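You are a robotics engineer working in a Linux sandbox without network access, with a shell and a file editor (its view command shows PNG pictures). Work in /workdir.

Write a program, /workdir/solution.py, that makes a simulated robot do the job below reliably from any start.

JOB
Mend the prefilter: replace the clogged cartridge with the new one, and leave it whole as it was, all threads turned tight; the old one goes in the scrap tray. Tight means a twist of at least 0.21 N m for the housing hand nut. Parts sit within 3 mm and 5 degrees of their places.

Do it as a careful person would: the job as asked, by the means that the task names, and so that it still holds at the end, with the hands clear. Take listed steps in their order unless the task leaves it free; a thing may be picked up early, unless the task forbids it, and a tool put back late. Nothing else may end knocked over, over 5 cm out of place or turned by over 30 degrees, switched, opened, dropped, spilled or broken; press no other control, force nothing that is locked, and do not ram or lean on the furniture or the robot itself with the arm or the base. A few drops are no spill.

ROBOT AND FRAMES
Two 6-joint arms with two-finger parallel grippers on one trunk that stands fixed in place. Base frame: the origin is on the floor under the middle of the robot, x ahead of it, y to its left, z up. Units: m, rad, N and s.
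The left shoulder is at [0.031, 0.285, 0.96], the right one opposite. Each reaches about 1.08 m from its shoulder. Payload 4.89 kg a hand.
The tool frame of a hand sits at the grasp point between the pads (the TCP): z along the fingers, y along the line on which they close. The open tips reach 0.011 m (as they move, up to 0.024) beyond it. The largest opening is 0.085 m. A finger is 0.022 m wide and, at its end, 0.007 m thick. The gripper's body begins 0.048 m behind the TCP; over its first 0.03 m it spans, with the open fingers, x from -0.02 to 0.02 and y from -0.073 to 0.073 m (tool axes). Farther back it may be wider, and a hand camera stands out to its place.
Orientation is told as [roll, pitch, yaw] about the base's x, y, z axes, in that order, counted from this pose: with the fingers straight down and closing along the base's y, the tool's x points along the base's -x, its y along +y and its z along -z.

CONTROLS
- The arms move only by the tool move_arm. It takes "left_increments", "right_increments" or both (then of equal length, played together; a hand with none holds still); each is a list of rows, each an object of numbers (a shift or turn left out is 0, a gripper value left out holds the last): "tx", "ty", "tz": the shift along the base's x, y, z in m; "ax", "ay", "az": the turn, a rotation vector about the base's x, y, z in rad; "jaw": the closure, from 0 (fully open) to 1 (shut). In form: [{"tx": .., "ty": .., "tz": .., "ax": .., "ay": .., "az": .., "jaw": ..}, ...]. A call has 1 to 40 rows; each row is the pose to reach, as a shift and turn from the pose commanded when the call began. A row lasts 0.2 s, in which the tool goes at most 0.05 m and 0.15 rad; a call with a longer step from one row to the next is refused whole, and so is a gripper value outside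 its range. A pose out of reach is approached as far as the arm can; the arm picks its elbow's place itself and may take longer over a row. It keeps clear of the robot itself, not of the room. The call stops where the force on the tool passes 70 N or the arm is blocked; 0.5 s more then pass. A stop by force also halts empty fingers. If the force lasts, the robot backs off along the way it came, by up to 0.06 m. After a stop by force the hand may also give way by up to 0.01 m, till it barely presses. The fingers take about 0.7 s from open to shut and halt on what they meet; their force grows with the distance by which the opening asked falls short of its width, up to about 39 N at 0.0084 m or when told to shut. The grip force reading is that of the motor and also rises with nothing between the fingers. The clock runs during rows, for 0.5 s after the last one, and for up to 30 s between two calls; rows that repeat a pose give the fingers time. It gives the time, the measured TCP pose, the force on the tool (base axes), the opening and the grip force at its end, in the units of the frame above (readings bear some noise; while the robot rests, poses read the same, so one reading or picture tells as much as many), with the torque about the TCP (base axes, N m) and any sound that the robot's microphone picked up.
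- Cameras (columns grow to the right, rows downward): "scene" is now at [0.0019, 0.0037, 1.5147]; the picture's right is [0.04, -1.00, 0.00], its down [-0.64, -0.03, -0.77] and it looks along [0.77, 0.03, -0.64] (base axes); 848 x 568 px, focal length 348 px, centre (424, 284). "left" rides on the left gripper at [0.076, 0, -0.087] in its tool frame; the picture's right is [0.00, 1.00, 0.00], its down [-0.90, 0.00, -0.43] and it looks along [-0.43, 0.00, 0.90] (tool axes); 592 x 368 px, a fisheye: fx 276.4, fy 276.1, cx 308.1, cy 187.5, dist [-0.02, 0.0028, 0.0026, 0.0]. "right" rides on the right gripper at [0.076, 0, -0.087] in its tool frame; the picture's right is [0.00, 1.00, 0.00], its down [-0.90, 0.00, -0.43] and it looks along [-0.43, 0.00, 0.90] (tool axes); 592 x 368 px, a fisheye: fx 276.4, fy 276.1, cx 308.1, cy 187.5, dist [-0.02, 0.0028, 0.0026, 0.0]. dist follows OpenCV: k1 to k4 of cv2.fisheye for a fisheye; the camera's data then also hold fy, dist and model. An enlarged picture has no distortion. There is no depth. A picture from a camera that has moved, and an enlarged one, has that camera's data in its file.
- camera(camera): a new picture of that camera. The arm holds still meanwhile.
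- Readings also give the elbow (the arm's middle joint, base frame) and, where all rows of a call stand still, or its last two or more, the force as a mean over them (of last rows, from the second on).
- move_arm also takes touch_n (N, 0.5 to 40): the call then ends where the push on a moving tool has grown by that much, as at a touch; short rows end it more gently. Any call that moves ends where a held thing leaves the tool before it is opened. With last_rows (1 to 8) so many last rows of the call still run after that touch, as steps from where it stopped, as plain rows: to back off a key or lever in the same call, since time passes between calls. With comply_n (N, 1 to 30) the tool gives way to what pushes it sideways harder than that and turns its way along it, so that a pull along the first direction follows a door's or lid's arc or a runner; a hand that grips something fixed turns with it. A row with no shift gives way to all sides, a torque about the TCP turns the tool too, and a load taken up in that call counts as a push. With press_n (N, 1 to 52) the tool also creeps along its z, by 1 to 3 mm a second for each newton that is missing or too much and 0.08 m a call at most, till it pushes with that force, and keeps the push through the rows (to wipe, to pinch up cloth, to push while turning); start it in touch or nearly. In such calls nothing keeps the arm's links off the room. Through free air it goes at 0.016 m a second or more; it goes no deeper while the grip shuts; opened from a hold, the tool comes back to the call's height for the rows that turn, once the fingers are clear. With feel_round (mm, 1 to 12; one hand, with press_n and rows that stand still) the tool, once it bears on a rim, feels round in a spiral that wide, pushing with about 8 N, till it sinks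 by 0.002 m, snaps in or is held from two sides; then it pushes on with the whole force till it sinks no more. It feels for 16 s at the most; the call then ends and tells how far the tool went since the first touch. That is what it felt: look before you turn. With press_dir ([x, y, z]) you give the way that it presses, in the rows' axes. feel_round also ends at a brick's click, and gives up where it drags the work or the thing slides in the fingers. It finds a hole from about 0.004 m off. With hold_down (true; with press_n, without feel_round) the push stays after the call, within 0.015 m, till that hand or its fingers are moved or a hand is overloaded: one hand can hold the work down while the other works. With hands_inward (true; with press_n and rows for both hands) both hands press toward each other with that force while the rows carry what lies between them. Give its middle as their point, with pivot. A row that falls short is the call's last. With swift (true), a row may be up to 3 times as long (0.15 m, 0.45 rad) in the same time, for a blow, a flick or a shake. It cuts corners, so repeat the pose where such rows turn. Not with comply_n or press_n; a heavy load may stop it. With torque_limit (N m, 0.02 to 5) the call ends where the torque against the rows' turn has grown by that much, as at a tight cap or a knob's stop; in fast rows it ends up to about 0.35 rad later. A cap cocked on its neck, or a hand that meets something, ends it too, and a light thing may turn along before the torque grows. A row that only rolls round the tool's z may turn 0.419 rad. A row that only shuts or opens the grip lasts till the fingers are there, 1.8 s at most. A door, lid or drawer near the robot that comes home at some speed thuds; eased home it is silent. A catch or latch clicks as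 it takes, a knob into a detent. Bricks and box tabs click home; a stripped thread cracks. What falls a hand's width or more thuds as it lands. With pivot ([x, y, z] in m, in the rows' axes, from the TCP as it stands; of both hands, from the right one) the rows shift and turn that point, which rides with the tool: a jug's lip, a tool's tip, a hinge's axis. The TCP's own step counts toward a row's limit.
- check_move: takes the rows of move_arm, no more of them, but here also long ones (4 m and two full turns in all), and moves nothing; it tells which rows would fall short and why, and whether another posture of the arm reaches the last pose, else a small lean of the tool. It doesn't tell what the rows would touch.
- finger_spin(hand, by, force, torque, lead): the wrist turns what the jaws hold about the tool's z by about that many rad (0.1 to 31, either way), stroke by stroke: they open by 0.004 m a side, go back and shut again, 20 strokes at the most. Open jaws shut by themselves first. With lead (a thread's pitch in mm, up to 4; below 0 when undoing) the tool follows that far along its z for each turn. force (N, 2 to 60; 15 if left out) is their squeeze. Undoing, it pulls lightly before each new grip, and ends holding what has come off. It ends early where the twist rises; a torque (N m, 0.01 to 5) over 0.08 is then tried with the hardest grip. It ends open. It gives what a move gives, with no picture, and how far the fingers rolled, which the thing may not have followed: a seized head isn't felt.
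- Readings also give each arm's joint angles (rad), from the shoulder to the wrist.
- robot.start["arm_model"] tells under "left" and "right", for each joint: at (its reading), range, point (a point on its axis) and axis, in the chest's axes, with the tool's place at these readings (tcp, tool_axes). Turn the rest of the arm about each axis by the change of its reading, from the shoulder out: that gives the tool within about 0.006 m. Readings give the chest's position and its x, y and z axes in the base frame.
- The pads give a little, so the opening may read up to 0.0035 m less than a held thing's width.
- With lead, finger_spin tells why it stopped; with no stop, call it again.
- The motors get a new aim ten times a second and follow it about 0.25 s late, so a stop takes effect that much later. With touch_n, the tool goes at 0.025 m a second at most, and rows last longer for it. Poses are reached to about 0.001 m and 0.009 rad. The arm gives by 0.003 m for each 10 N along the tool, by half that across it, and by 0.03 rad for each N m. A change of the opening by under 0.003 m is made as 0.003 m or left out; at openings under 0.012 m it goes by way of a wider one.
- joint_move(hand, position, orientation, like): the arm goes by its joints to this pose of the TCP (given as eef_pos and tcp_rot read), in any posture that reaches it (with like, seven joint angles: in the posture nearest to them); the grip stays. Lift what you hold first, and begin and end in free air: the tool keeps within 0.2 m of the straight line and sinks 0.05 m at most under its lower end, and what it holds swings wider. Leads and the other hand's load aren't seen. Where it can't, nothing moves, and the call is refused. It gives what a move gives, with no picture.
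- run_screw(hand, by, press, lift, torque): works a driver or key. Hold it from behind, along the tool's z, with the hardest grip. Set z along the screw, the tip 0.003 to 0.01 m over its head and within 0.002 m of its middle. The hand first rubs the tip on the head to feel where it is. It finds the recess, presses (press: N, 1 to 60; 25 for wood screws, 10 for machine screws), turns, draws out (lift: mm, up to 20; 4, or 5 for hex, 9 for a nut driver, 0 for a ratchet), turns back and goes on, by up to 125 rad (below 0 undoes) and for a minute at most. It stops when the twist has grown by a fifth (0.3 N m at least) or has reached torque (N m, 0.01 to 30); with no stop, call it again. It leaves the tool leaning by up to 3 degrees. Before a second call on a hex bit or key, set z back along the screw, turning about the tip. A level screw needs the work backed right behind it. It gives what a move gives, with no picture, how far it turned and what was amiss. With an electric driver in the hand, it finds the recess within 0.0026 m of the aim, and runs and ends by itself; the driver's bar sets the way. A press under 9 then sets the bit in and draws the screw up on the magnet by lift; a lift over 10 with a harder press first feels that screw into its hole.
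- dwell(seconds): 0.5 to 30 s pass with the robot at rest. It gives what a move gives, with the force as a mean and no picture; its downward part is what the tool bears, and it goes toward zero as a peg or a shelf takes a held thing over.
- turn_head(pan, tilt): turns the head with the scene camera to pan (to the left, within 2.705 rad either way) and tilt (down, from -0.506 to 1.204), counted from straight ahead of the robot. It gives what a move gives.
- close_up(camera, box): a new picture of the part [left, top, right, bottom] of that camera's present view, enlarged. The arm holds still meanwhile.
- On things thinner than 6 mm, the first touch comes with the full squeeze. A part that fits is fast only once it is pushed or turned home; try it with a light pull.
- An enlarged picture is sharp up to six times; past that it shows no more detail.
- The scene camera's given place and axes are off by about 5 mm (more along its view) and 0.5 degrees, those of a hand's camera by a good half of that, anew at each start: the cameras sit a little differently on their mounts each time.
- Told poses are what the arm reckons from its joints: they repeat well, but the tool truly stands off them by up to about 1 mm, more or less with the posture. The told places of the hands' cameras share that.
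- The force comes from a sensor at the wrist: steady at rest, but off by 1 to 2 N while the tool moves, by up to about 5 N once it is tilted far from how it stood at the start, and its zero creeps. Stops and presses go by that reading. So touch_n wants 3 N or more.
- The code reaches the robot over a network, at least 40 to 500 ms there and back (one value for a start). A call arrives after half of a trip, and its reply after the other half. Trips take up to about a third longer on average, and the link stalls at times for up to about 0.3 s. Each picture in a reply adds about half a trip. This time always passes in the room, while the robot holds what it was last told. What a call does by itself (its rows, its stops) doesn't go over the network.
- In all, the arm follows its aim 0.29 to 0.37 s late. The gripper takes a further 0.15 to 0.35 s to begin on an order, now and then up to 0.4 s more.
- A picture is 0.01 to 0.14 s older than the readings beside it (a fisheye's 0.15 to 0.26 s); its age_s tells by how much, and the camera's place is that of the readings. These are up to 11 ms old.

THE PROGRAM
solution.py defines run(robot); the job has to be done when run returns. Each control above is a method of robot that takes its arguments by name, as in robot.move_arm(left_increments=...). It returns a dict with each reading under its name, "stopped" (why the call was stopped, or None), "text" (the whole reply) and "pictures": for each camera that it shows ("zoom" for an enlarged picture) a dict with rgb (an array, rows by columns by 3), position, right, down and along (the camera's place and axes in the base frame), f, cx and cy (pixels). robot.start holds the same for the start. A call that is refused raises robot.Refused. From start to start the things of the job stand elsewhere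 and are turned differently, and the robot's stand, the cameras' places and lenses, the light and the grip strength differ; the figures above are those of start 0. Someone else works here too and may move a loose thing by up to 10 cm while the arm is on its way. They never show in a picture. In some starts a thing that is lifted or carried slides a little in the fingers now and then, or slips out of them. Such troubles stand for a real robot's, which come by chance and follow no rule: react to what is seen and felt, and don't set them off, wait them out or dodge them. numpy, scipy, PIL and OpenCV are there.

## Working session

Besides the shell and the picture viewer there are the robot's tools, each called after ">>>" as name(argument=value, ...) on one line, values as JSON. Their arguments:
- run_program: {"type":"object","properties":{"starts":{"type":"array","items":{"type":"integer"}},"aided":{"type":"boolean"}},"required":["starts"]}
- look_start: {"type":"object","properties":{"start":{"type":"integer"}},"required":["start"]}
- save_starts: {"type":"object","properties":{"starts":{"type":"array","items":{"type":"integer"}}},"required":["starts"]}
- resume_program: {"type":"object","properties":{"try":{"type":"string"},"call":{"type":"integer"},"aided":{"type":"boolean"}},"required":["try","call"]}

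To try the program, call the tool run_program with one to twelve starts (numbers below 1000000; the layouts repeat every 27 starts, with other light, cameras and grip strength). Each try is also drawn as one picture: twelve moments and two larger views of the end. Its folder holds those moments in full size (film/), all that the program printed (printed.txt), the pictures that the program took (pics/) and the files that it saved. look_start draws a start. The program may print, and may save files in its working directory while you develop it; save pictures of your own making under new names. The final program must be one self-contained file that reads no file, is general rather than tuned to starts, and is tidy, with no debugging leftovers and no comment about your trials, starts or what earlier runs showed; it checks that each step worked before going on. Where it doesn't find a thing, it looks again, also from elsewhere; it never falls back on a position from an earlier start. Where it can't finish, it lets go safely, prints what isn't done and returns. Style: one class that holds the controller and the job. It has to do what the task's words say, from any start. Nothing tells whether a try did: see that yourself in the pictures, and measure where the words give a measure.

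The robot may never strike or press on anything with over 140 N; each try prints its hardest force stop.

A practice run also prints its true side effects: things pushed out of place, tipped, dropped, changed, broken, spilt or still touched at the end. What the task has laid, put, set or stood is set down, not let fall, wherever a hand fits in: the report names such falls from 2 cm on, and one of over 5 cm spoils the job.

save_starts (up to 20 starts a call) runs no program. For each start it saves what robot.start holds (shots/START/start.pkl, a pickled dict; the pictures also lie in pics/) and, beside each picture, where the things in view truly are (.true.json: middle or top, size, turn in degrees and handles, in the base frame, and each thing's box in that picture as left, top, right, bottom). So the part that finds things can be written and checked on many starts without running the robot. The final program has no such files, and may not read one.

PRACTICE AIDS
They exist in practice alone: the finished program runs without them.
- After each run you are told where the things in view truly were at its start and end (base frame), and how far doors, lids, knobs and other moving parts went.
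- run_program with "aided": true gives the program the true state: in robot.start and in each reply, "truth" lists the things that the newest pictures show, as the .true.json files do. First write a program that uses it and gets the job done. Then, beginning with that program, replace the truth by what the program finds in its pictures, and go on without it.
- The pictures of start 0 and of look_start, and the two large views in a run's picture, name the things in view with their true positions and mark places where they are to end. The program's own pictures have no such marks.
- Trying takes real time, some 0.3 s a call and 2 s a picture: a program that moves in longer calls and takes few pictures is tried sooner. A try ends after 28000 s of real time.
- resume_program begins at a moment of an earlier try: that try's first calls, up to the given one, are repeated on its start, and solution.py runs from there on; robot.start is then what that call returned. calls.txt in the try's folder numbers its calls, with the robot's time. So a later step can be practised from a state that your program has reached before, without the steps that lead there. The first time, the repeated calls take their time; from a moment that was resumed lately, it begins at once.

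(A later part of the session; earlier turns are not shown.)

View /workdir/v/s74b.png

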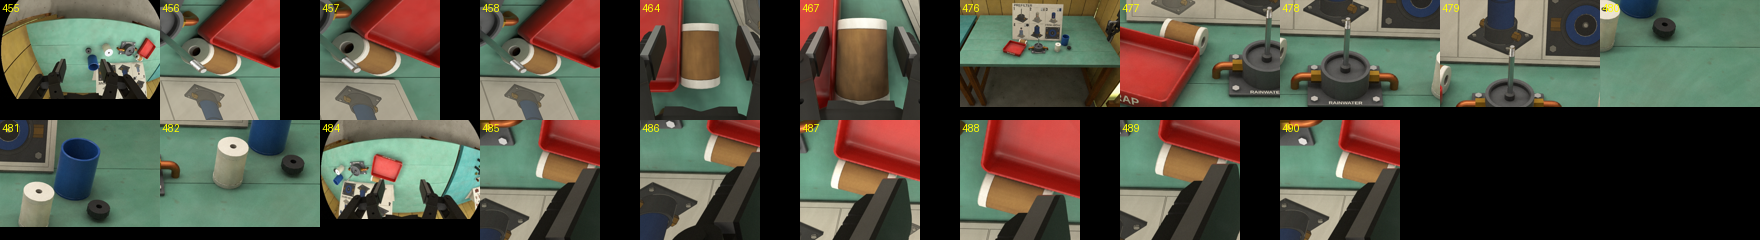

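```bash
cd /workdir && cat build.sh && wc dev/main.py && sed -n 1,420p dev/main.py
```

```text
#!/bin/bash
cd /workdir
if [ "$1" = final ]; then cp dev/main.py solution.py; else cat dev/main.py dev/footer.py $1 > solution.py; fi
python3 -c "import ast;ast.parse(open('/workdir/solution.py').read())" && wc -l solution.py
 1319  8620 71383 dev/main.py
"""Changes the cartridge of the prefilter.

The nut and the housing are taken off and stood on the bench, the clogged cartridge goes to the
scrap tray, and the new cartridge, the housing and the nut go back over the centre rod.
A part's pose is the middle of its top face and its axis, which points from foot to top.
"""
import itertools

import cv2
import numpy as np
from scipy.optimize import least_squares
from scipy.spatial.transform import Rotation
from scipy.stats import siegelslopes

UP = np.array([0.0, 0.0, 1.0])
HANDS = ("left", "right")
NUT, HOUSING, OLD, NEW = "hand nut", "housing", "clogged cartridge", "new cartridge"

# body: length of the wide part; seat: height of the top over the bench when fitted; grip: how far from
# an end it is gripped; back: how far the TCP stays behind that point; rings, bores, roots: radius and
# depth of the circular edges on the mantle, on the end faces and round the foot of a collar;
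# tilts: the ways it can rest on the bench; colour: of its outline; side: of its mantle.
CARTRIDGE = dict(radius=0.0216, height=0.064, body=0.064, seat=0.098, grip=0.018, back=0.008,
                 rings=[(0.0218, 0.0), (0.0218, 0.008), (0.0218, 0.056), (0.0218, 0.064)],
                 bores=[(0.0046, 0.0), (0.008, 0.064)], tilts=(0.0, np.pi / 2, np.pi))
PARTS = {
    NUT: dict(radius=0.0163, height=0.019, body=0.011, seat=0.131, grip=0.005, back=0.0132,
              rings=[(0.01575, 0.0), (0.016, 0.011)], bores=[(0.0043, 0.0), (0.008, 0.0186), (0.0043, 0.019)],
              roots=[(0.008, 0.012)],
              tilts=(0.0, 0.82, np.pi / 2, np.pi), colour="dark", side="dark"),
    HOUSING: dict(radius=0.0288, height=0.078, body=0.078, seat=0.112, grip=0.020, back=0.008,
                  rings=[(0.0288, 0.0), (0.0288, 0.0046), (0.0288, 0.078)], bores=[(0.0045, 0.0), (0.0255, 0.078)],
                  tilts=(0.0, np.pi / 2, np.pi), colour="blue", side="blue"),
    OLD: dict(CARTRIDGE, colour="soiled", side="brown"),
    NEW: dict(CARTRIDGE, colour="white", side="white"),
}
ROD_TIP = 0.128         # over the bench
THREAD_LENGTH = 0.0085  # the nut rides this far over its seat before the thread takes it
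CUP_RADIUS, CUP_RIM = 0.036, 0.041
# The filter's cup, pipes, plate and bolt heads as upright cylinders: along the pipes, across them, height, radius.
FOOT = np.array([(0.0, 0.0, CUP_RIM, CUP_RADIUS),
                 *itertools.product(np.linspace(-0.073, 0.073, 11), [0.0], [0.031], [0.009]),
                 *itertools.product(np.linspace(-0.046, 0.046, 11), np.linspace(-0.036, 0.036, 7), [0.008], [0.01]),
                 *itertools.product([-0.044, 0.044], [-0.034, 0.034], [0.013], [0.006])])
TRAY_FLOOR, TRAY_RIM = 0.004, 0.030
LEAFLET_HEIGHT, LEAFLET_SLOPE = 0.27, 0.5
PITCH = 0.00125
STROKE = 5.4            # rad, one sweep of the wrist
TWIST = 0.40            # N m, about twice what counts as tight
GOOD_FIT = 0.54         # share of a part's edges that a picture has to show
SURE_FIT = 0.75         # with this share, no better fit is sought
ATTEMPTS = 10           # at each step

OPENING = 0.085
JAW_PLAY = 0.018        # the jaws open this much wider than a part
FINGER_WIDTH = 0.022
FINGER_TIP = 0.0217     # beyond the TCP, with the jaws half open
ARM_BASE = {"left": np.array([0.06, 0.42, 0.96]), "right": np.array([0.06, -0.42, 0.96])}
OUTWARD = {"left": 1.0, "right": -1.0}
ARM_SPAN, WRIST_SIDE, WRIST_LINK, TOOL_LENGTH = 0.808, 0.134, 0.100, 0.242
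STRETCH = 0.008         # further reach, with the elbow straight, for poses that are only passed through
MOST_LEAN, MOST_ROLL = 0.95, 2.75
WRIST_RADII = (0.06, 0.06, 0.075)
MOST_ASIDE = 0.54       # the wrist joints stay this near the filter, and so off the walls
HEADROOM = 0.055        # the TCP of an empty hand travels this far over the rod
BERTH = 0.015           # a carried part keeps this far from the bench and from the things beside its way
CLIMB = 2.0             # the slope of its way over a thing
GATE = np.array([0.065, 0.12, 0.0])  # behind and beside the rod: the way to it, well back from the bench's edge
CARRY_PACE = 0.012      # m in a row, with a part in the hand
DRAG = 0.035            # how far a wedged part is drawn out
SLIDE = 0.034           # the farthest a part can slide down and stay in the fingers
LEANS = (0.0, 0.08, 0.16, 0.26, 0.4, 0.52, 0.65, 0.8, -0.2, -0.4, -0.65, -0.8, -0.92)
YAWS = np.arange(60) * np.pi / 30
BEARINGS = np.c_[np.cos(YAWS), np.sin(YAWS), np.zeros_like(YAWS)]


def unit(vector):
    return vector / (np.linalg.norm(vector, axis=-1, keepdims=True) + 1e-12)


def ramp(value, low, high):
    return np.clip((value - low) / (high - low), 0.0, 1.0)


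def apart(a, b):
    """Level distance between points."""
    return np.linalg.norm((a - b)[..., :2], axis=-1)


def grid(centre, spans, step):
    ticks = [np.arange(-round(span / step), round(span / step) + 1) * step for span in spans]
    return centre + np.stack(np.meshgrid(*ticks, indexing="ij"), -1)


def attitude(yaw, lean):
    """Tool axes with the fingers closing level and leaning from plumb towards the direction yaw."""
    return Rotation.from_euler("ZY", [yaw, -lean]).as_matrix() @ np.diag([-1.0, 1.0, -1.0])


def yaw_of(frame):
    return np.arctan2(-frame[0, 1], frame[1, 1])


def is_vertical(axis):
    return abs(axis[2]) > 0.95


def extent(part, top, axis):
    """Heights of the lowest and the highest point of a part."""
    ends = top[2] - np.array([0.0, PARTS[part]["height"] * axis[2]])
    rim = PARTS[part]["radius"] * np.hypot(*axis[:2])
    return ends.min() - rim, ends.max() + rim


def tilt_of(axis):
    return np.arccos(np.clip(axis[2], -1.0, 1.0))


def resting_tilt(part, axis):
    return min(PARTS[part]["tilts"], key=lambda tilt: abs(tilt - tilt_of(axis)))


def rest_height(part, tilt):
    """Height of the top's middle over the floor on which the part rests with this tilt."""
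    circles = PARTS[part]["rings"] + PARTS[part]["bores"]
    return max(depth * np.cos(tilt) + radius * np.sin(tilt) for radius, depth in circles)


def grips(part, axis):
    """The tool's yaws and the depth from the top for each way to grip a part: round its mantle, or by its ends."""
    spec = PARTS[part]
    depths = (spec["grip"], spec["body"] - spec["grip"])
    depths = depths[:1] if axis[2] > 0.5 else depths[1:] if axis[2] < -0.5 else depths
    if is_vertical(axis):
        return [(YAWS, depths[0])]
    heading = np.arctan2(axis[1], axis[0])
    ways = [([heading + turn], depth) for turn in (0.0, np.pi) for depth in depths]
    if abs(axis[2]) < 0.2:
        ways += [([heading + turn], spec["height"] / 2) for turn in (np.pi / 2, -np.pi / 2)]
    return ways


def grip_point(part, top, axis, frame, depth):
    """Where the TCP goes to grip a part at this depth, with the finger tips clear of the floor."""
    position = top - depth * axis - PARTS[part]["back"] * frame[:, 2]
    tips = position[2] + FINGER_TIP * frame[2, 2] - 0.5 * FINGER_WIDTH * abs(frame[2, 0])
    return position + max(top[2] - rest_height(part, tilt_of(axis)) + 0.002 - tips, 0.0) * UP


def by_ends(axis):
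    """Whether the fingers close on the end faces of a part that has this axis in the tool's axes."""
    return abs(axis[1]) > 0.7


def grip_width(part, axis):
    return PARTS[part]["height"] if by_ends(axis) else 2 * PARTS[part]["radius"]


def open_width(part, axis):
    return min(grip_width(part, axis) + JAW_PLAY, OPENING)


def slide_room(part):
    return min(SLIDE, PARTS[part]["body"])


def finger_balls(width):
    """The two fingers at this opening, as balls in the tool's axes: x, y, z, radius."""
    finger = np.array([(0.006, width / 2 + 0.003, 0.016, 0.006), (-0.006, width / 2 + 0.003, 0.016, 0.006),
                       (0.0, width / 2 + 0.003, -0.002, 0.012), (0.0, width / 2 + 0.012, -0.026, 0.016),
                       (0.0, width / 2 + 0.024, -0.03, 0.016), (0.0, 0.05, -0.062, 0.025)])
    return np.vstack([finger, finger * [1, -1, 1, 1]])


def hand_balls(position, frame, width, joints):
    """Centres and radii of balls round the fingers, open and gripping, the body, the camera, its view and the wrist."""
    balls = np.array([*finger_balls(width), *finger_balls(max(width - JAW_PLAY, 0.0)),
                      (0.0, 0.0, -0.09, 0.04), (0.0, 0.0, -0.15, 0.05), (-0.04, 0.0, -0.105, 0.028),
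                      (0.08, 0.0, -0.097, 0.033), (0.045, 0.0, -0.12, 0.03),
                      (0.05, 0.0, -0.054, 0.005), (0.025, 0.0, -0.022, 0.005)])
    return np.vstack([position + balls[:, :3] @ frame.T, joints]), np.r_[balls[:, 3], WRIST_RADII]


class PrefilterJob:
    def __init__(self, robot):
        self.robot = robot
        self.readings = dict(robot.start)
        self.lenses = {name: (robot.start["pictures"][name], self.mount(name)) for name in ("scene", *HANDS)}
        self.camera_errors = {name: np.zeros(3) for name in self.lenses}
        self.base = None        # the point of the bench top under the rod
        self.pipes = None       # their direction
        self.tray = None        # corners of its rim
        self.bench = None       # points of the bench top, the free room round each, and its distance from the edge
        self.leaflet = []       # points along its foot
        self.places = {}        # part -> (top, axis) as last seen
        self.held = None        # (hand, part, top and axis in the tool's axes)
        self.swivel = 0.0       # how far the housing has been turned about its axis
        self.upset = set()      # parts that have fallen, and may be any way up
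        self.snags = []         # tool poses that have not worked in the present step
        self.missed = {part: [] for part in PARTS}  # sightings that a hand could not confirm

    # ------------------------------------------------------------------ moving

    def call(self, control, **arguments):
        reply = getattr(self.robot, control)(**arguments)
        self.readings.update(reply)
        return reply

    def pose(self, hand):
        turn = Rotation.from_euler("xyz", self.readings[hand + "_tcp_rot"]).as_matrix()
        return np.array(self.readings[hand + "_eef_pos"]), turn @ attitude(0.0, 0.0)

    def snag(self, hand, trouble):
        """Notes that the hand's pose has not worked, so that the next plan prefers another; gives the error."""
        self.snags.append(self.pose(hand))
        return RuntimeError(trouble)

    def play(self, hand, steps, first=(), **options):
        """Runs rows of (shift, turn); tells whether the call was stopped."""
        rows = [dict(zip(("tx", "ty", "tz", "ax", "ay", "az"), map(float, step))) for step in steps]
        stopped = self.call("move_arm", **{hand + "_increments": [*first, *rows]}, **options)["stopped"]
        if self.held and "left the tool" in (stopped or ""):
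            part, self.held = self.held[1], None
            self.upset.add(part)
            raise RuntimeError(f"the {part} has slipped out of the fingers")
        return bool(stopped)

    def follow(self, hand, way, pace):
        """Follows a line of (shift, turn) points through free air, starting and ending softly."""
        way = np.vstack([np.zeros(6), way])
        lengths = np.linalg.norm(np.diff(way, axis=0, prepend=0.0).reshape(-1, 2, 3), axis=2)
        times = np.cumsum((lengths / [CARRY_PACE if self.held else pace, 0.105]).max(1))
        share = np.linspace(0.0, 1.0, int(times[-1]) + 2)
        share = np.r_[share - 0.35 * np.sin(2 * np.pi * share) / (2 * np.pi), 1.0, 1.0]
        rows = np.transpose([np.interp(share * times[-1], times, column) for column in way.T])
        for done in range(0, len(rows) - 1, 40):
            if self.play(hand, rows[done + 1:done + 41] - rows[done]):
                raise self.snag(hand, f"the {hand} arm was stopped: {self.readings['stopped']}")

    def go(self, hand, position, frame=None, pace=0.035, within=0.012):
        """A straight move that has to arrive; corrects until it is within the tolerance."""
        for _ in range(3):
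            here, now = self.pose(hand)
            turn = np.zeros(3) if frame is None else Rotation.from_matrix(frame @ now.T).as_rotvec()
            self.follow(hand, np.r_[position - here, turn], pace)
            miss = np.linalg.norm(self.pose(hand)[0] - position)
            if miss < within:
                return
        if miss > max(within, 0.003):
            raise self.snag(hand, f"the {hand} arm falls {miss * 1000:.0f} mm short")

    def feel_to(self, hand, position, force):
        """A slow move that ends at a touch; gives how far short of its aim it ended."""
        here = self.pose(hand)[0]
        count = int(np.linalg.norm(position - here) / 0.02) + 1
        share = [*np.arange(1, count + 1) / count, 1.0]
        self.play(hand, np.outer(share, np.r_[position - here, 0, 0, 0]), touch_n=force)
        return (position - self.pose(hand)[0]) @ unit(position - here)

    def set_jaws(self, hand, width):
        self.play(hand, [], first=[{"jaw": max(0.0, 1.0 - width / OPENING)}])

    def rise(self, hand, height):
        here = self.pose(hand)[0]
        if here[2] < height - 0.003:
            self.go(hand, np.r_[here[:2], height], pace=0.025)

    def travel(self, hand, position, frame):
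        """Takes the empty hand up, and then across to over the position, clear of the rod."""
        height = self.base[2] + ROD_TIP + HEADROOM
        self.rise(hand, height)
        for pose in self.wide_turn(hand, position, frame):
            self.go(hand, *pose, within=0.15)
        self.go(hand, np.r_[position[:2], max(height, position[2])], frame)

    def skim(self, hand, position, frame):
        """Takes the held part across to over the position, no higher than need be, so that it has not far to fall."""
        here, now = self.pose(hand)
        middle = self.waypoint(hand, here, position, frame)
        points = np.vstack([np.linspace(here, middle, 50), np.linspace(middle, position, 50)])
        turns = np.linspace(np.zeros(3), Rotation.from_matrix(frame @ now.T).as_rotvec(), len(points))
        things = self.obstacles(self.held[1], passing=True)
        frames = Rotation.from_rotvec(turns).as_matrix() @ now
        heights = [self.least_height(point, axes, things) for point, axes in zip(points, frames)]
        heights[0], heights[-1] = max(heights[0], here[2]), max(heights[-1], position[2])
        heights = (heights - CLIMB * apart(points[:, None], points)).max(1)
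        points[:, 2] = np.minimum(np.maximum.accumulate(heights), np.maximum.accumulate(heights[::-1])[::-1])
        self.follow(hand, np.c_[points - here, turns], CARRY_PACE)

    def rest(self):
        """Takes the hands aside, out of the scene camera's view of the bench."""
        for hand in HANDS:
            aside = ARM_BASE[hand] + [0.45, -0.03 * OUTWARD[hand], 0.16]
            if np.linalg.norm(self.pose(hand)[0] - aside) > 0.02:
                if self.base is None:
                    self.go(hand, aside, attitude(0.0, 0.0))
                else:
                    self.travel(hand, aside, attitude(0.0, 0.0))

    # ------------------------------------------------------------------ planning

    @staticmethod
    def wrist(hand, position, frame):
        """Spare reach of the arm at a tool pose, the roll of its last joint, and where its three wrist joints are."""
        centre = position - TOOL_LENGTH * frame[:, 2] - ARM_BASE[hand]
        heading = np.arctan2(centre[1], centre[0]) + OUTWARD[hand] * np.arcsin(WRIST_SIDE / np.hypot(*centre[:2]))
        normal = np.array([-np.sin(heading), np.cos(heading), 0.0])
        link = unit(np.cross(frame[:, 2], normal))
        joint = centre - WRIST_LINK * link - (centre @ normal) * normal
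        joints = ARM_BASE[hand] + [centre, centre - WRIST_LINK * link, joint]
        return ARM_SPAN - np.linalg.norm(joint), np.arctan2(link @ -frame[:, 1], link @ -frame[:, 0]), joints

    def within_reach(self, hand, point, frame):
        """The point, or one nearer the arm if the tool could not pass over it."""
        spare = self.wrist(hand, np.r_[point[:2], self.base[2] + ROD_TIP + HEADROOM], frame)[0]
        return point + 1.3 * min(spare, 0.0) * unit((point - ARM_BASE[hand]) * [1, 1, 0])

    def wide_turn(self, hand, position, frame):
        """The plumb poses by which the tool first turns, if it has far to turn to this pose."""
        here, now = self.pose(hand)
        start, end = attitude(yaw_of(now), 0.0), attitude(yaw_of(frame), 0.0)
        turn = self.wrist(hand, position, end)[1] - self.wrist(hand, here, start)[1]
        if abs(turn) < 1.5:
            return []
        here = self.within_reach(hand, here, start)
        here[1] = self.base[1] + np.clip(here[1] - self.base[1], 0.16 - MOST_ASIDE, MOST_ASIDE - 0.16)
        shares = np.linspace(0.0, 1.0, int(abs(turn) / 2.6) + 2)[int(is_vertical(now[:, 2])):]
        return [(here, attitude(yaw_of(now) + share * turn, 0.0)) for share in shares]

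    def waypoint(self, hand, start, end, frame):
        """The middle of a part's way; a way to or from the rod leads through the gate, not over the filter's front."""
        near, far = sorted([(start - self.base)[:2], (end - self.base)[:2]], key=np.linalg.norm)
        if np.linalg.norm(near) < 0.02 and np.linalg.norm(far) > 0.105 and unit(far)[0] < unit(GATE)[0]:
            return self.within_reach(hand, self.base + np.copysign(GATE, [1.0, far[1], 1.0]), frame)
        return (start + end) / 2

    def obstacles(self, but, passing=False):
        """What a hand with this part has to keep off, as upright cylinders: x, y, height of the top, radius."""
        passing = passing or not self.on_rod(but)
        things = list(zip(self.base + FOOT[:, :3] @ [self.pipes, np.cross(UP, self.pipes), UP], FOOT[:, 3]))
        for height in np.geomspace(0.01, LEAFLET_HEIGHT, 10):
            things += [(foot + [LEAFLET_SLOPE * height, 0.0, height], 0.003) for foot in self.leaflet]
        if passing:
            things.append((self.base + ROD_TIP * UP, 0.005))
        for part, (top, axis) in self.places.items():
            if part != but and (passing or not self.on_rod(part)):
                ends = (top, top - PARTS[part]["height"] * axis)
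                things += [(np.r_[end[:2], extent(part, top, axis)[1]], PARTS[part]["radius"]) for end in ends]
        for a, b in zip(self.tray, np.roll(self.tray, 1, 0)):
            things += [(point, 0.004) for point in np.linspace(a, b, 15)]
        return np.array([[*top, radius] for top, radius in things])

    def clearance(self, position, frame, width, joints, things):
        """The least gaps from the gripper and the wrist, taken as a set of balls, to the things and to the bench."""
        centres, radii = hand_balls(position, frame, width, joints)
        beside = np.maximum(apart(centres[:, None], things[:, :3]) - things[:, 3], 0.0)
        above = np.maximum(centres[:, 2:] - things[:, 2], 0.0)
        return (np.hypot(beside, above).min(1) - radii).min(), (centres[:, 2] - radii).min() - self.base[2]

    def least_height(self, position, frame, things):
        """How low the TCP may pass here with the held part, which has to clear the things even if it slides."""
        hand, part, point, axis = self.held
        centres, radii = hand_balls(position, frame, grip_width(part, axis), self.wrist(hand, position, frame)[2])
        top, axis = position + frame @ point, frame @ axis
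        bottoms = np.r_[centres[:, 2] - radii, [extent(part, top, axis)[0]] * 3]
        centres = np.vstack([centres, top - np.outer([0.0, 0.5, 1.0], PARTS[part]["height"] * axis)])
        radii = np.r_[radii, [PARTS[part]["radius"]] * 3]
        under = apart(centres[:, None], things[:, :3]) < radii[:, None] + things[:, 3] + BERTH
        limits = np.where(under, things[:, 2] + max(slide_room(part), BERTH), self.base[2] + BERTH)
        return position[2] + (limits.max(1) - bottoms).max()

    def best_pose(self, hand, part, poses, width, things):
        """Of tool poses (cost, position, frame), the most plumb, free and comfortable one that the arm reaches."""
        high = self.base[2] + ROD_TIP + max(PARTS[part]["height"] + slide_room(part) - 0.008, HEADROOM)
        best = (np.inf, None, None)
        for cost, position, frame in poses:
            lean = tilt_of(-frame[:, 2])
            spare, roll, joints = self.wrist(hand, position, frame)
            if lean > MOST_LEAN or np.abs(joints[:, 1] - self.base[1]).max() > MOST_ASIDE:
                continue
            spare = min(spare, self.wrist(hand, np.r_[position[:2], high], frame)[0] + STRETCH)
            cost += abs(roll) + 3 * lean * (1 + lean) + ramp(spare, 0.04, 0.0)
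            cost += sum(4 * ramp(np.linalg.norm(frame - axes), 0.8, 0.3)
                        for place, axes in self.snags if apart(place, position) < 0.02)
            if cost < best[0] and spare > 0 and abs(roll) < MOST_ROLL:
                gap, over_bench = self.clearance(position, frame, width, joints, things)
                cost += 3 * ramp(gap, 0.015, 0.0) + 500 * max(-gap, 0.0)
                if cost < best[0] and gap > -0.003 and over_bench > 0.0:
                    best = (cost, position, frame)
        return best

    def stance(self, hand, part, hold, top, tilt, things, wanted_yaw=None):
        """The best tool pose with the part, held as given, at top; a tilted part shows its top to the robot."""
        point, axis = hold
        if by_ends(axis):
            leans = (0.0, 0.4, -0.4) if tilt == np.pi / 2 else ()
        else:
            leans = {np.arctan2(-axis[0], -axis[2]) + turn for turn in (tilt, -tilt)}
        poses = []
        for frame in itertools.starmap(attitude, itertools.product(YAWS, leans)):
            level = frame @ axis * [1, 1, 0]
            cost = 8 * (np.sin(tilt) + level @ unit(top - ARM_BASE[hand]))
            if wanted_yaw is not None:
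                cost += 6 * abs(np.sin((yaw_of(frame) - wanted_yaw) / 2))
            poses.append((cost, top + 0.5 * PARTS[part]["body"] * level - frame @ point, frame))
        return self.best_pose(hand, part, poses, open_width(part, axis), things)

    def plan_grip(self, part, goal=None, tilt=0.0, hands=HANDS, leans=LEANS):
        """The hand, tool axes and depth of the grip that best takes the part to its goal, or else to a free spot."""
        top, axis = self.places[part]
        things = self.obstacles(part)
        best = (np.inf, None)
        for hand in hands:
            spot, drawback = self.free_spot(hand, part)
            place, drawback = (spot + rest_height(part, tilt) * UP, drawback) if goal is None else (goal, 0.0)
            for lean, (yaws, depth) in itertools.product(leans, grips(part, axis)):
                frames = [attitude(yaw, lean) for yaw in yaws]
                poses = [(30 * depth, grip_point(part, top, axis, frame, depth), frame) for frame in frames]
                cost, position, frame = self.best_pose(hand, part, poses, open_width(part, frames[0].T @ axis), things)
                if cost < best[0]:
```

```bash
cd /workdir && sed -n 420,860p dev/main.py
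```

```text
                if cost < best[0]:
                    hold = (frame.T @ (top - position), frame.T @ axis)
                    cost += self.stance(hand, part, hold, place, tilt, things)[0]
                    cost += apart(top, ARM_BASE[hand]) + apart(top, place) + 2 * drawback
                    if cost < best[0]:
                        best = (cost, (hand, frame, depth))
        return best[1]

    def on_rod(self, part):
        return part in self.places and apart(self.places[part][0], self.base) < 0.012

    def on_filter(self, part):
        return part in self.places and apart(self.middle(part), self.base) < CUP_RADIUS + 0.005

    def in_tray(self, part):
        middle = tuple(map(float, self.middle(part)[:2]))
        return cv2.pointPolygonTest(self.tray[:, :2].astype(np.float32), middle, True) > 0.012

    def on_bench(self, part):
        return not (self.on_filter(part) or self.tray is not None and self.in_tray(part))

    def middle(self, part):
        top, axis = self.places[part]
        return top - 0.5 * PARTS[part]["height"] * axis

    def nearer_hand(self):
        return min(HANDS, key=lambda hand: apart(self.base, ARM_BASE[hand]))

    def seat(self, part):
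        return self.base + PARTS[part]["seat"] * UP

    def free_spot(self, hand, part):
        """A roomy place on the bench, near the filter and far from the edge, and how far it falls short of that."""
        points, room, inland = self.bench
        room = room - PARTS[part]["radius"]
        drawback = 8 * np.maximum(0.05 - room, 0.0) + 3 * np.maximum(0.2 - inland, 0.0) + 10 * (room < 0.02)
        for name in {hand, self.nearer_hand()} if part == NUT else {hand}:
            drawback += 20 * np.maximum(apart(points, ARM_BASE[name]) - 0.83, 0.0)
        drawback += 10 * (apart(points, self.base) > MOST_ASIDE - 0.14)
        best = np.argmin(drawback + apart(points, self.base))
        return points[best], drawback[best]

    # ------------------------------------------------------------------ pictures

    def mount(self, camera):
        return (np.zeros(3), np.eye(3)) if camera == "scene" else self.pose(camera)

    def lens(self, camera):
        """The data that a picture of this camera would have now."""
        view, (origin, axes) = self.lenses[camera]
        position, frame = self.mount(camera)
        turn = frame @ axes.T
        return dict(view, position=position + turn @ (view["position"] - origin),
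                    **{name: turn @ view[name] for name in ("right", "down", "along")})

    def look(self, camera, points=None):
        """A picture, enlarged round the points if any are given, with the camera's known error taken out."""
        if points is None:
            view = self.call("camera", camera=camera)["pictures"][camera]
            self.lenses[camera] = (view, self.mount(camera))
        else:
            lens = self.lens(camera)
            pixels = self.project(lens, points).reshape(-1, 2)
            size = np.array(lens["rgb"].shape[1::-1])
            low = np.clip(pixels.min(0), 0, size - 60)
            high = np.clip(pixels.max(0), low + 50, size)
            view = self.call("close_up", camera=camera, box=[int(edge) for edge in (*low, *high)])["pictures"]["zoom"]
        error = self.mount(camera)[1] @ self.camera_errors[camera]
        return dict(view, position=view["position"] - error, colours=self.colours(view["rgb"]))

    def calibrate(self, camera, seen, known):
        """Learns the camera's error from a point whose place is known."""
        self.camera_errors[camera] += self.mount(camera)[1].T @ (seen - known)

    @staticmethod
    def project(view, points):
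        ray = np.asarray(points) - view["position"]
        x, y, z = ray @ view["right"], ray @ view["down"], ray @ view["along"]
        if view.get("model") == "fisheye":
            off = np.hypot(x, y) + 1e-9
            angle = np.arctan2(off, z)
            scale = angle * np.polyval([*view["dist"][::-1], 1.0], angle * angle) / off
        else:
            scale = 1.0 / np.maximum(z, 1e-3)
        return np.stack([view["cx"] - 0.5 + view["f"] * x * scale,
                         view["cy"] - 0.5 + view.get("fy", view["f"]) * y * scale], -1)

    @staticmethod
    def sample(image, pixels):
        flat = np.clip(pixels, -9, 9999).reshape(-1, 2).astype(np.float32)
        padded = np.pad(flat, ((0, 1024 - len(flat) % 1024), (0, 0))).reshape(-1, 1024, 2)
        values = cv2.remap(image, padded, None, cv2.INTER_LINEAR, borderValue=0).reshape(-1, *image.shape[2:])
        return values[:len(flat)].reshape(pixels.shape[:-1] + image.shape[2:])

    def shows(self, view, colour, points):
        return self.sample(view["colours"][colour], self.project(view, points))

    @staticmethod
    def colours(rgb):
        """How much each pixel looks like each material; the green bench sets the white balance."""
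        rgb = cv2.GaussianBlur(rgb.astype(np.float32), (0, 0), 0.8) + 6.0
        red, blue = np.log(rgb[..., 0] / rgb[..., 1]), np.log(rgb[..., 2] / rgb[..., 1])
        light = rgb.max(-1)
        greenish = (red < -0.12) & (red > -0.55) & (blue < 0.02) & (blue > -0.35) & (light > 70)
        level, tint = 180.0, -0.28
        if greenish.mean() > 0.01:
            level, tint = np.median(light[greenish]), np.median(red[greenish])
        light = light / level
        not_green = ramp(red - tint, 0.08, 0.16)
        if level > 225:  # an overexposed bench pales to white, but unlike the leaflet it bears no print
            blank = (not_green < 0.5) | (rgb[..., 1] > 250) & (blue - red > -0.015)
            not_green *= 1 - cv2.morphologyEx(blank.astype(np.uint8), cv2.MORPH_OPEN, np.ones((31, 31)))
        pale = ramp(red, 0.3, 0.2) * ramp(blue, -0.5, -0.4) * ramp(blue, 0.2, 0.1)
        maps = dict(
            bench=(1 - not_green) * ramp(red - tint, -0.35, -0.25) * ramp(blue, 0.08, 0.02) * ramp(light, 0.4, 0.55),
            blue=ramp(blue, 0.10, 0.22) * ramp(blue - red, 0.15, 0.3),
            red=ramp(red, 0.35, 0.55) * ramp(blue, -0.45, -0.3),
            white=not_green * pale * ramp(light, 0.35, 0.5),
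            brown=ramp(red, 0.15, 0.3) * ramp(blue + 0.2 * red, -0.08, -0.18),
            copper=ramp(red, 0.15, 0.3) * ramp(blue, -0.35, -0.5) * ramp(light, 0.4, 0.6),
            dark=ramp(light, 0.62, 0.48) * ramp(np.abs(blue - red), 0.4, 0.25) * ramp(red, 0.4, 0.25))
        maps["soiled"] = np.maximum(maps["white"], maps["brown"])
        return {name: values.astype(np.float32) for name, values in maps.items()}

    @staticmethod
    def outline(eye, tops, axes, radius, length):
        """Points round the silhouettes of cylinders: top arc, side, foot arc, side."""
        rise = np.sum((eye - tops) * axes, -1, keepdims=True)
        level = eye - tops - rise * axes
        half = np.arccos(np.minimum(radius / (np.linalg.norm(level, axis=-1, keepdims=True) + 1e-9), 1.0))
        s = (np.arange(6) + 0.5) / 6
        near, far = half * (2 * s - 1), half + 2 * (np.pi - half) * s
        angle = np.concatenate([np.where(rise > 0, far, near), -half + 0 * s,
                                np.where(rise < -length, far, near), half + 0 * s], -1)[..., None]
        depth = np.concatenate([0 * s, s, 1 + 0 * s, s])[:, None] * length
        radial = np.cos(angle) * unit(level)[:, None] + np.sin(angle) * np.cross(axes, unit(level))[:, None]
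        return tops[:, None] + radius * radial - depth * axes[:, None]

    def match(self, view, part, tops, axes, margin):
        """The pose, among those given, whose silhouette has the part's colour inside and not outside."""
        spec = PARTS[part]
        tops, axes = (array.reshape(-1, 3) for array in np.broadcast_arrays(tops, axes))
        towards = unit(view["position"] - tops)
        rims = tops + spec["radius"] * unit(towards - np.sum(towards * axes, -1, keepdims=True) * axes)
        mantle = rims - np.array([0.25, 0.5, 0.75])[:, None, None] * spec["body"] * axes
        likely = (self.shows(view, spec["side"], mantle).max(0) > 0.3) | (part == NUT)  # a low mantle may be hidden
        if not likely.any():
            return tops[0], axes[0], 0.0
        tops, axes = tops[likely], axes[likely]

        def likeness(grow):
            radius, length = spec["radius"] + grow, spec["body"] + 2 * grow
            points = self.outline(view["position"], tops + grow * axes, axes, radius, length)
            return self.shows(view, spec["colour"], points).mean(-1)

        scores = 0.7 * likeness(-margin) + 0.3 * likeness(-0.4 * min(spec["radius"], spec["body"])) - likeness(margin)
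        best = np.argmax(scores)
        return tops[best], axes[best], scores[best]

    def edges(self, eye, spec, tops, axes):
        """Points on the edges of a part in these poses, the edges' directions, and which of them the eye sees."""
        rise = np.sum((eye - tops) * axes, -1, keepdims=True)
        level = eye - tops - rise * axes
        distance = np.linalg.norm(level, axis=-1, keepdims=True) + 1e-9
        rows = []
        for radius, depth in spec["rings"] + spec["bores"] + spec.get("roots", []):
            count = 36 if radius > 0.25 * spec["radius"] else 16
            angle = (np.arange(count) + 0.5) * 2 * np.pi / count
            facing = (rise > 0.01) if depth == 0 else (rise < -depth - 0.01) & (depth >= spec["body"])
            near = np.cos(angle) > radius / distance
            if (radius, depth) in spec["rings"]:
                seen = facing | near
            else:
                seen = facing & (near | ((radius, depth) in spec["bores"]))
            rows.append(np.broadcast_arrays(angle, radius, depth, False, seen))
        count = int(spec["body"] / 0.004) + 1
        angle = np.arccos(np.minimum(spec["radius"] / distance, 1.0)) * np.repeat([-1, 1], count)
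        depth = np.tile(np.arange(count) + 0.5, 2) * spec["body"] / count
        rows.append(np.broadcast_arrays(angle, spec["radius"], depth, True, distance > spec["radius"]))
        angle, radius, depth, wall, seen = (np.concatenate(column, -1)[..., None] for column in zip(*rows))
        axes, towards = axes[:, None], unit(level)[:, None]
        aside = np.cross(axes, towards)
        points = tops[:, None] + radius * (np.cos(angle) * towards + np.sin(angle) * aside) - depth * axes
        if self.base is not None:
            seen[(apart(points, self.base) < CUP_RADIUS) & (points[..., 2] < self.base[2] + CUP_RIM)] = False
        return points, np.where(wall, axes, np.cos(angle) * aside - np.sin(angle) * towards), seen[..., 0]

    @staticmethod
    def gradients(rgb, blur):
        """The structure tensor of a picture: xx, xy and yy at each pixel."""
        down, right = np.gradient(np.log(cv2.GaussianBlur(rgb.astype(np.float32), (0, 0), blur) + 20), axis=(0, 1))
        return np.stack([(right * right).sum(-1), (right * down).sum(-1), (down * down).sum(-1)], -1)

    def trace(self, view, points, directions):
        """Edge points in the picture, and the edges' normals there."""
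        pixels = self.project(view, points)
        return pixels, unit(self.project(view, points + 1e-4 * directions) - pixels)[..., ::-1] * [1, -1]

    def contrast(self, tensor, pixels, normals):
        """How much more the picture changes along the normals than across them."""
        xx, xy, yy = np.moveaxis(self.sample(tensor, pixels), -1, 0)
        x, y = np.moveaxis(normals, -1, 0)
        return (xx - yy) * (x * x - y * y) + 4 * xy * x * y

    def rate(self, view, spec, tops, axes):
        """For each pose, the share of the part's edges that run along edges of the picture."""
        tensor = self.gradients(view["rgb"], 2.0)
        tensor /= tensor[..., :1] + tensor[..., 2:] + 0.012 ** 2
        scores = []
        for first in range(0, len(tops), 2000):
            batch = slice(first, first + 2000)
            points, directions, seen = self.edges(view["position"], spec, tops[batch], axes[batch])
            along = self.contrast(tensor, *self.trace(view, points, directions)) * seen
            scores.append(along.sum(-1) / np.maximum(seen.sum(-1), 20))
        return np.concatenate(scores)

    def snap(self, tensor, pixels, normals, reach):
        """The likeliest edge of the picture within reach of each pixel, and whether there is one."""
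        steps = np.arange(-reach, reach + 0.1, 0.5)
        normal = normals[:, None]
        line = pixels[:, None] + steps[:, None] * normal
        sharp = np.mean([self.contrast(tensor, line + k * normal[..., ::-1] * [1, -1], normal) for k in (-2, 0, 2)], 0)
        sharp = np.sqrt(np.maximum(sharp, 0.0))
        peak = (sharp >= np.roll(sharp, 1, 1)) & (sharp > np.roll(sharp, -1, 1))
        peak &= (sharp > 0.008) & (np.abs(steps) < reach)
        merit = peak * np.sqrt(sharp) * np.exp(-0.85 * (steps / reach) ** 2)
        best = np.clip(merit.argmax(1), 1, len(steps) - 2)
        a, b, c = (sharp[np.arange(len(best)), best + k] for k in (-1, 0, 1))
        offset = steps[best] + 0.25 * (a - c) / np.minimum(a - 2 * b + c, -1e-9)
        return pixels + offset[:, None] * normals, merit.max(1) > 0

    def refine(self, view, tensor, spec, top, axis, freedom):
        """Draws a pose onto the picture's edges along the rows of freedom (shift, turn); gives it with its support."""
        def moved(q):
            return top + (q @ freedom)[:3], Rotation.from_rotvec((q @ freedom)[3:])

        def misses(q):
            place, turn = moved(q)
            return np.sum((self.project(view, place + turn.apply(local)) - found) * normals, -1)[good]

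        q = np.zeros(len(freedom))
        for reach in (5.0, 3.0, 2.5):
            place, turn = moved(q)
            edges = self.edges(view["position"], spec, place[None], turn.apply(axis)[None])
            points, directions, seen = (array[0] for array in edges)
            local = turn.inv().apply(points - place)
            pixels, normals = self.trace(view, points, directions)
            found, good = self.snap(tensor, pixels, normals, reach)
            good &= seen
            if good.sum() < 10:
                return top, axis, 0.0
            q = least_squares(lambda q: np.r_[misses(q), 0.5 * q], q, loss="cauchy", f_scale=0.7).x
        place, turn = moved(q)
        return place, turn.apply(axis), np.exp(-0.5 * misses(q) ** 2).sum() / seen.sum()

    def fit(self, view, part, tops, axes, freedom):
        """Refines the best few of the poses given; gives the top, the axis and the quality of the best."""
        spec = PARTS[part]
        tops, axes = (array.reshape(-1, 3) for array in np.broadcast_arrays(tops, axes))
        scores = self.rate(view, spec, tops, axes)
        tensor = self.gradients(view["rgb"], 1.0)
        fits = []
        for _ in range(5):
            best = np.argmax(scores)
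            fits.append(self.refine(view, tensor, spec, tops[best], axes[best], freedom))
            unlike = np.linalg.norm(tops - tops[best], axis=1) + 0.03 * np.linalg.norm(axes - axes[best], axis=1)
            scores[unlike < 0.003] = -1
        tops, axes, support = map(np.array, zip(*fits))
        quality = (support + self.rate(view, spec, tops, axes)) / 2
        best = np.argmax(quality)
        return tops[best], axes[best], quality[best]

    def close_look(self, camera, part, top, axis, margin):
        spec = PARTS[part]
        ends = top - np.outer([0.0, spec["body"]], axis)
        spans = 1.2 * (spec["radius"] * np.sqrt(np.maximum(1 - axis * axis, 0.0)) + margin)
        return self.look(camera, np.array([ends + step for step in np.vstack([np.diag(spans), -np.diag(spans)])]))

    def inspect(self, camera, part, top, axis, spans, swings=(0.0, 0.0, 0.0)):
        """Fits a part that is within spans along, and swings about, the base's axes of a pose."""
        view = self.close_look(camera, part, top, axis, max(spans) + 0.004)
        half = 0.5 * PARTS[part]["body"]
        axes = Rotation.from_rotvec(grid(np.zeros(3), swings, 0.06).reshape(-1, 3)).apply(axis)
        step = 0.001 if len(axes) < 12 else 0.002
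        tops = grid(top - half * axis, spans, step).reshape(-1, 1, 3) + half * axes
        return self.fit(view, part, tops, axes, np.diag([*spans, *[0.1 * any(swings)] * 3]))

    def measure(self, hand, part, top, axis, spans, swings=(0.0, 0.0, 0.0), least=GOOD_FIT):
        *pose, quality = self.inspect(hand, part, top, axis, spans, swings)
        if quality < least:
            self.missed[part].append(top)
            raise self.snag(hand, f"the {hand} camera does not find the {part} where it should be")
        return pose

    def inspect_hold(self):
        """Checks that the part is still in the fingers, and measures how it sits there."""
        hand, part, point, axis = self.held
        self.check_hold()
        position, frame = self.pose(hand)
        slide = slide_room(part)
        top, axis = position + frame @ point - 0.4 * slide * UP, frame @ axis
        view = self.close_look(hand, part, top, axis, 0.018)
        shifts = grid(np.zeros(3), (0.012, 0.0, 0.008 + 0.4 * slide), 0.001).reshape(-1, 3) @ frame.T
        turns = Rotation.from_rotvec(np.linspace(-0.32, 0.32, 17)[:, None] * frame[:, 1]).apply(axis)
        freedom = np.zeros((4, 6))
        freedom[:3, :3], freedom[3, 3:] = frame.T * [[0.01], [0.001], [0.01]], 0.1 * frame[:, 1]
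        best = GOOD_FIT
        for aside in np.outer([0.0, 0.001, -0.001, 0.002, -0.002], frame[:, 1]):
            seen, turned, quality = self.fit(view, part, top + aside + shifts[:, None], turns, freedom)
            if quality > best:
                best, self.held = quality, (hand, part, frame.T @ (seen - position), frame.T @ turned)
            if best > SURE_FIT:
                break

    def holds(self):
        hand, part, _, axis = self.held
        return abs(self.readings[hand + "_grip_width"] - grip_width(part, axis) + 0.0015) < 0.004

    def check_hold(self):
        if not self.holds():
            raise RuntimeError(f"the {self.held[1]} is not in the fingers")

    # ------------------------------------------------------------------ finding things

    def spot_filter(self):
        """The housing's top as the scene camera sees it, or None."""
        view = self.look("scene")
        _, _, stats, middles = cv2.connectedComponentsWithStats((view["colours"]["blue"] > 0.5).astype(np.uint8))
        tops = [np.zeros((0, 3))]
        for u, v in middles[1:][stats[1:, cv2.CC_STAT_AREA] > 60]:
            ray = unit((u - view["cx"]) * view["right"] + (v - view["cy"]) * view["down"] + view["f"] * view["along"])
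            line = view["position"] + np.arange(0.7, 1.5, 0.02)[:, None] * ray + 0.04 * UP
            line = line[(line[:, 0] < 1.15) & (np.abs(line[:, 1]) < 0.6) & (line[:, 2] < 1.05)]
            tops += [grid(point, (0.0, 0.006, 0.009), 0.003).reshape(-1, 3) for point in line]
        tops = np.vstack(tops)
        for _ in range(3):
            if not len(tops):
                break
            guess = self.match(view, HOUSING, tops, UP, 0.004)[0]
            zoom = self.close_look("scene", HOUSING, guess, UP, 0.04)
            nearby = self.along_ray(zoom, guess, 0.3, 0.03, 0.0013)
            top, _, quality = self.fit(zoom, HOUSING, nearby, UP, 0.03 * np.eye(6)[:3])
            if quality > GOOD_FIT:
                return top
            tops = tops[np.linalg.norm(self.project(view, tops) - self.project(view, guess), axis=1) > 12]
        return None

    @staticmethod
    def along_ray(view, point, depth, width, step):
        """Points round the line of sight through a point."""
        line = point + np.arange(-depth, depth, 10 * step)[:, None] * unit(point - view["position"])
        return grid(line[:, None, None, None], (0.0, 0.6 * width, width), step)

    def find_filter(self):
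        """Finds the filter from the head, then measures it with a hand: two opposite views and a touch."""
        self.rest()
        self.base = None
        for pan in (0.0, 0.35, -0.35):
            self.call("turn_head", pan=pan, tilt=0.75)
            rough = self.spot_filter()
            if rough is not None:
                break
        else:
            raise RuntimeError("the filter is not to be seen")
        self.base = rough - PARTS[HOUSING]["seat"] * UP
        hand = self.nearer_hand()
        self.set_jaws(hand, 0.044)
        nearer = -0.05 * unit((rough - ARM_BASE[hand]) * [1, 1, 0])
        self.travel(hand, self.seat(NUT) + nearer + 0.1 * UP, self.plumb(hand, 0.0))
        nearby = self.along_ray(self.lens("scene"), rough, 0.06, 0.03, 0.0015)
        top = self.match(self.look(hand), HOUSING, nearby, UP, 0.002)[0]
        top = self.measure(hand, HOUSING, top, UP, (0.014, 0.014, 0.02))[0] + PARTS[NUT]["height"] * UP
        sights = []
        for roll in (-np.pi / 2, np.pi / 2):
            self.base = top - PARTS[NUT]["seat"] * UP
            self.roll_to(hand, roll)
            self.go(hand, top + 0.038 * UP)
            sights.append(self.measure(hand, NUT, top, UP, (0.012, 0.012, 0.008))[0])
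        top = np.mean(sights, 0)
        self.go(hand, top + 0.02 * UP, within=0.001)
        if self.feel_to(hand, top - 0.01 * UP, 4.0) < 0.002:
            raise RuntimeError("the fingers do not feel the housing")
        lid = np.r_[top[:2], self.pose(hand)[0][2] - FINGER_TIP]
        self.go(hand, top + 0.038 * UP)
        self.base = lid - PARTS[HOUSING]["seat"] * UP
        self.calibrate(hand, sights[1], self.seat(NUT))
        self.calibrate("scene", rough, lid)
        self.places = {part: (self.seat(part), UP) for part in (OLD, HOUSING, NUT)}
        return True

    def calibrate_other_hand(self):
        """Shows the filter, whose place is known by now, to the other hand's camera: from above, then close by."""
        self.survey(NUT)
        plan = self.plan_grip(HOUSING, hands=[hand for hand in HANDS if not self.camera_errors[hand].any()])
        if plan:
            hand, frame, _ = plan
            self.travel(hand, self.base, frame)
            for part, gap in ((HOUSING, 0.07), (NUT, 0.03)):
                self.descend(hand, self.seat(part) + gap * UP)
                seen = self.measure(hand, part, self.seat(part), UP, (0.008, 0.008, 0.008))[0]
                self.calibrate(hand, seen, self.seat(part))
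        return True

    def find_tray(self, view):
        """Updates the tray's rim from the red patch in a picture; tells whether it was seen."""
        step = 0.002
        points = grid(self.base + 0.5 * TRAY_RIM * UP, (0.35, 0.55, 0.0), step)[:, :, 0]
        red = (self.shows(view, "red", points) > 0.5).astype(np.uint8)
        red = cv2.morphologyEx(red, cv2.MORPH_OPEN, np.ones((3, 3)))
        red = cv2.morphologyEx(red, cv2.MORPH_CLOSE, np.ones((9, 9)))
        patches = cv2.findContours(red, cv2.RETR_EXTERNAL, cv2.CHAIN_APPROX_SIMPLE)[0]
        patch = max(patches, key=cv2.contourArea, default=None)
        if patch is None or cv2.contourArea(patch) * step ** 2 < 0.008:
            return False
        corners = cv2.boxPoints(cv2.minAreaRect(patch))[:, ::-1] * step + points[0, 0, :2]
        corners = corners.mean(0) + 0.92 * (corners - corners.mean(0))
        self.tray = np.c_[corners, np.full(4, self.base[2] + TRAY_RIM)]
        return True

    def map_bench(self, view):
        """Notes the direction of the pipes, the foot of the leaflet, and where the bench is free."""
        around = grid(np.zeros(3), (0.07, 0.07, 0.0), 0.002).reshape(-1, 3)
        around = around[np.linalg.norm(around, axis=1) < 0.07]
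        copper = self.shows(view, "copper", self.base + 0.028 * UP + around)
        angle = np.angle(np.sum(copper * (around[:, 0] + 1j * around[:, 1]) ** 2)) / 2
        self.pipes = np.array([np.cos(angle), np.sin(angle), 0.0])
        step = 0.003
        points = grid(self.base, (0.35, 0.6, 0.0), step)[:, :, 0]
        free = cv2.medianBlur((self.shows(view, "bench", points) > 0.5).astype(np.uint8), 7)
        wide = cv2.findNonZero(cv2.morphologyEx(free, cv2.MORPH_OPEN, np.ones((11, 11))))
        if wide is None:
            raise RuntimeError("the bench is not to be seen")
        whole = cv2.fillConvexPoly(np.zeros_like(free), cv2.convexHull(wide), 1)
        room, inland = (step * cv2.distanceTransform(np.pad(mask, 1), cv2.DIST_L2, 5)[1:-1, 1:-1]
                        for mask in (free, whole))
        self.bench = (points.reshape(-1, 3), room.ravel(), inland.ravel())
        hidden = whole * (free == 0) * (self.shows(view, "red", points) < 0.5) * (points[..., 0] > self.base[0] + 0.09)
        paper = cv2.morphologyEx(hidden, cv2.MORPH_OPEN, np.ones((25, 25)))
        feet = np.array([points[column.argmax(), k] for k, column in enumerate(paper.T) if k % 5 == 0 and column.any()])
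        if len(feet) > 10:
            line = np.polyval(siegelslopes(feet[:, 0], feet[:, 1]), feet[:, 1])
```

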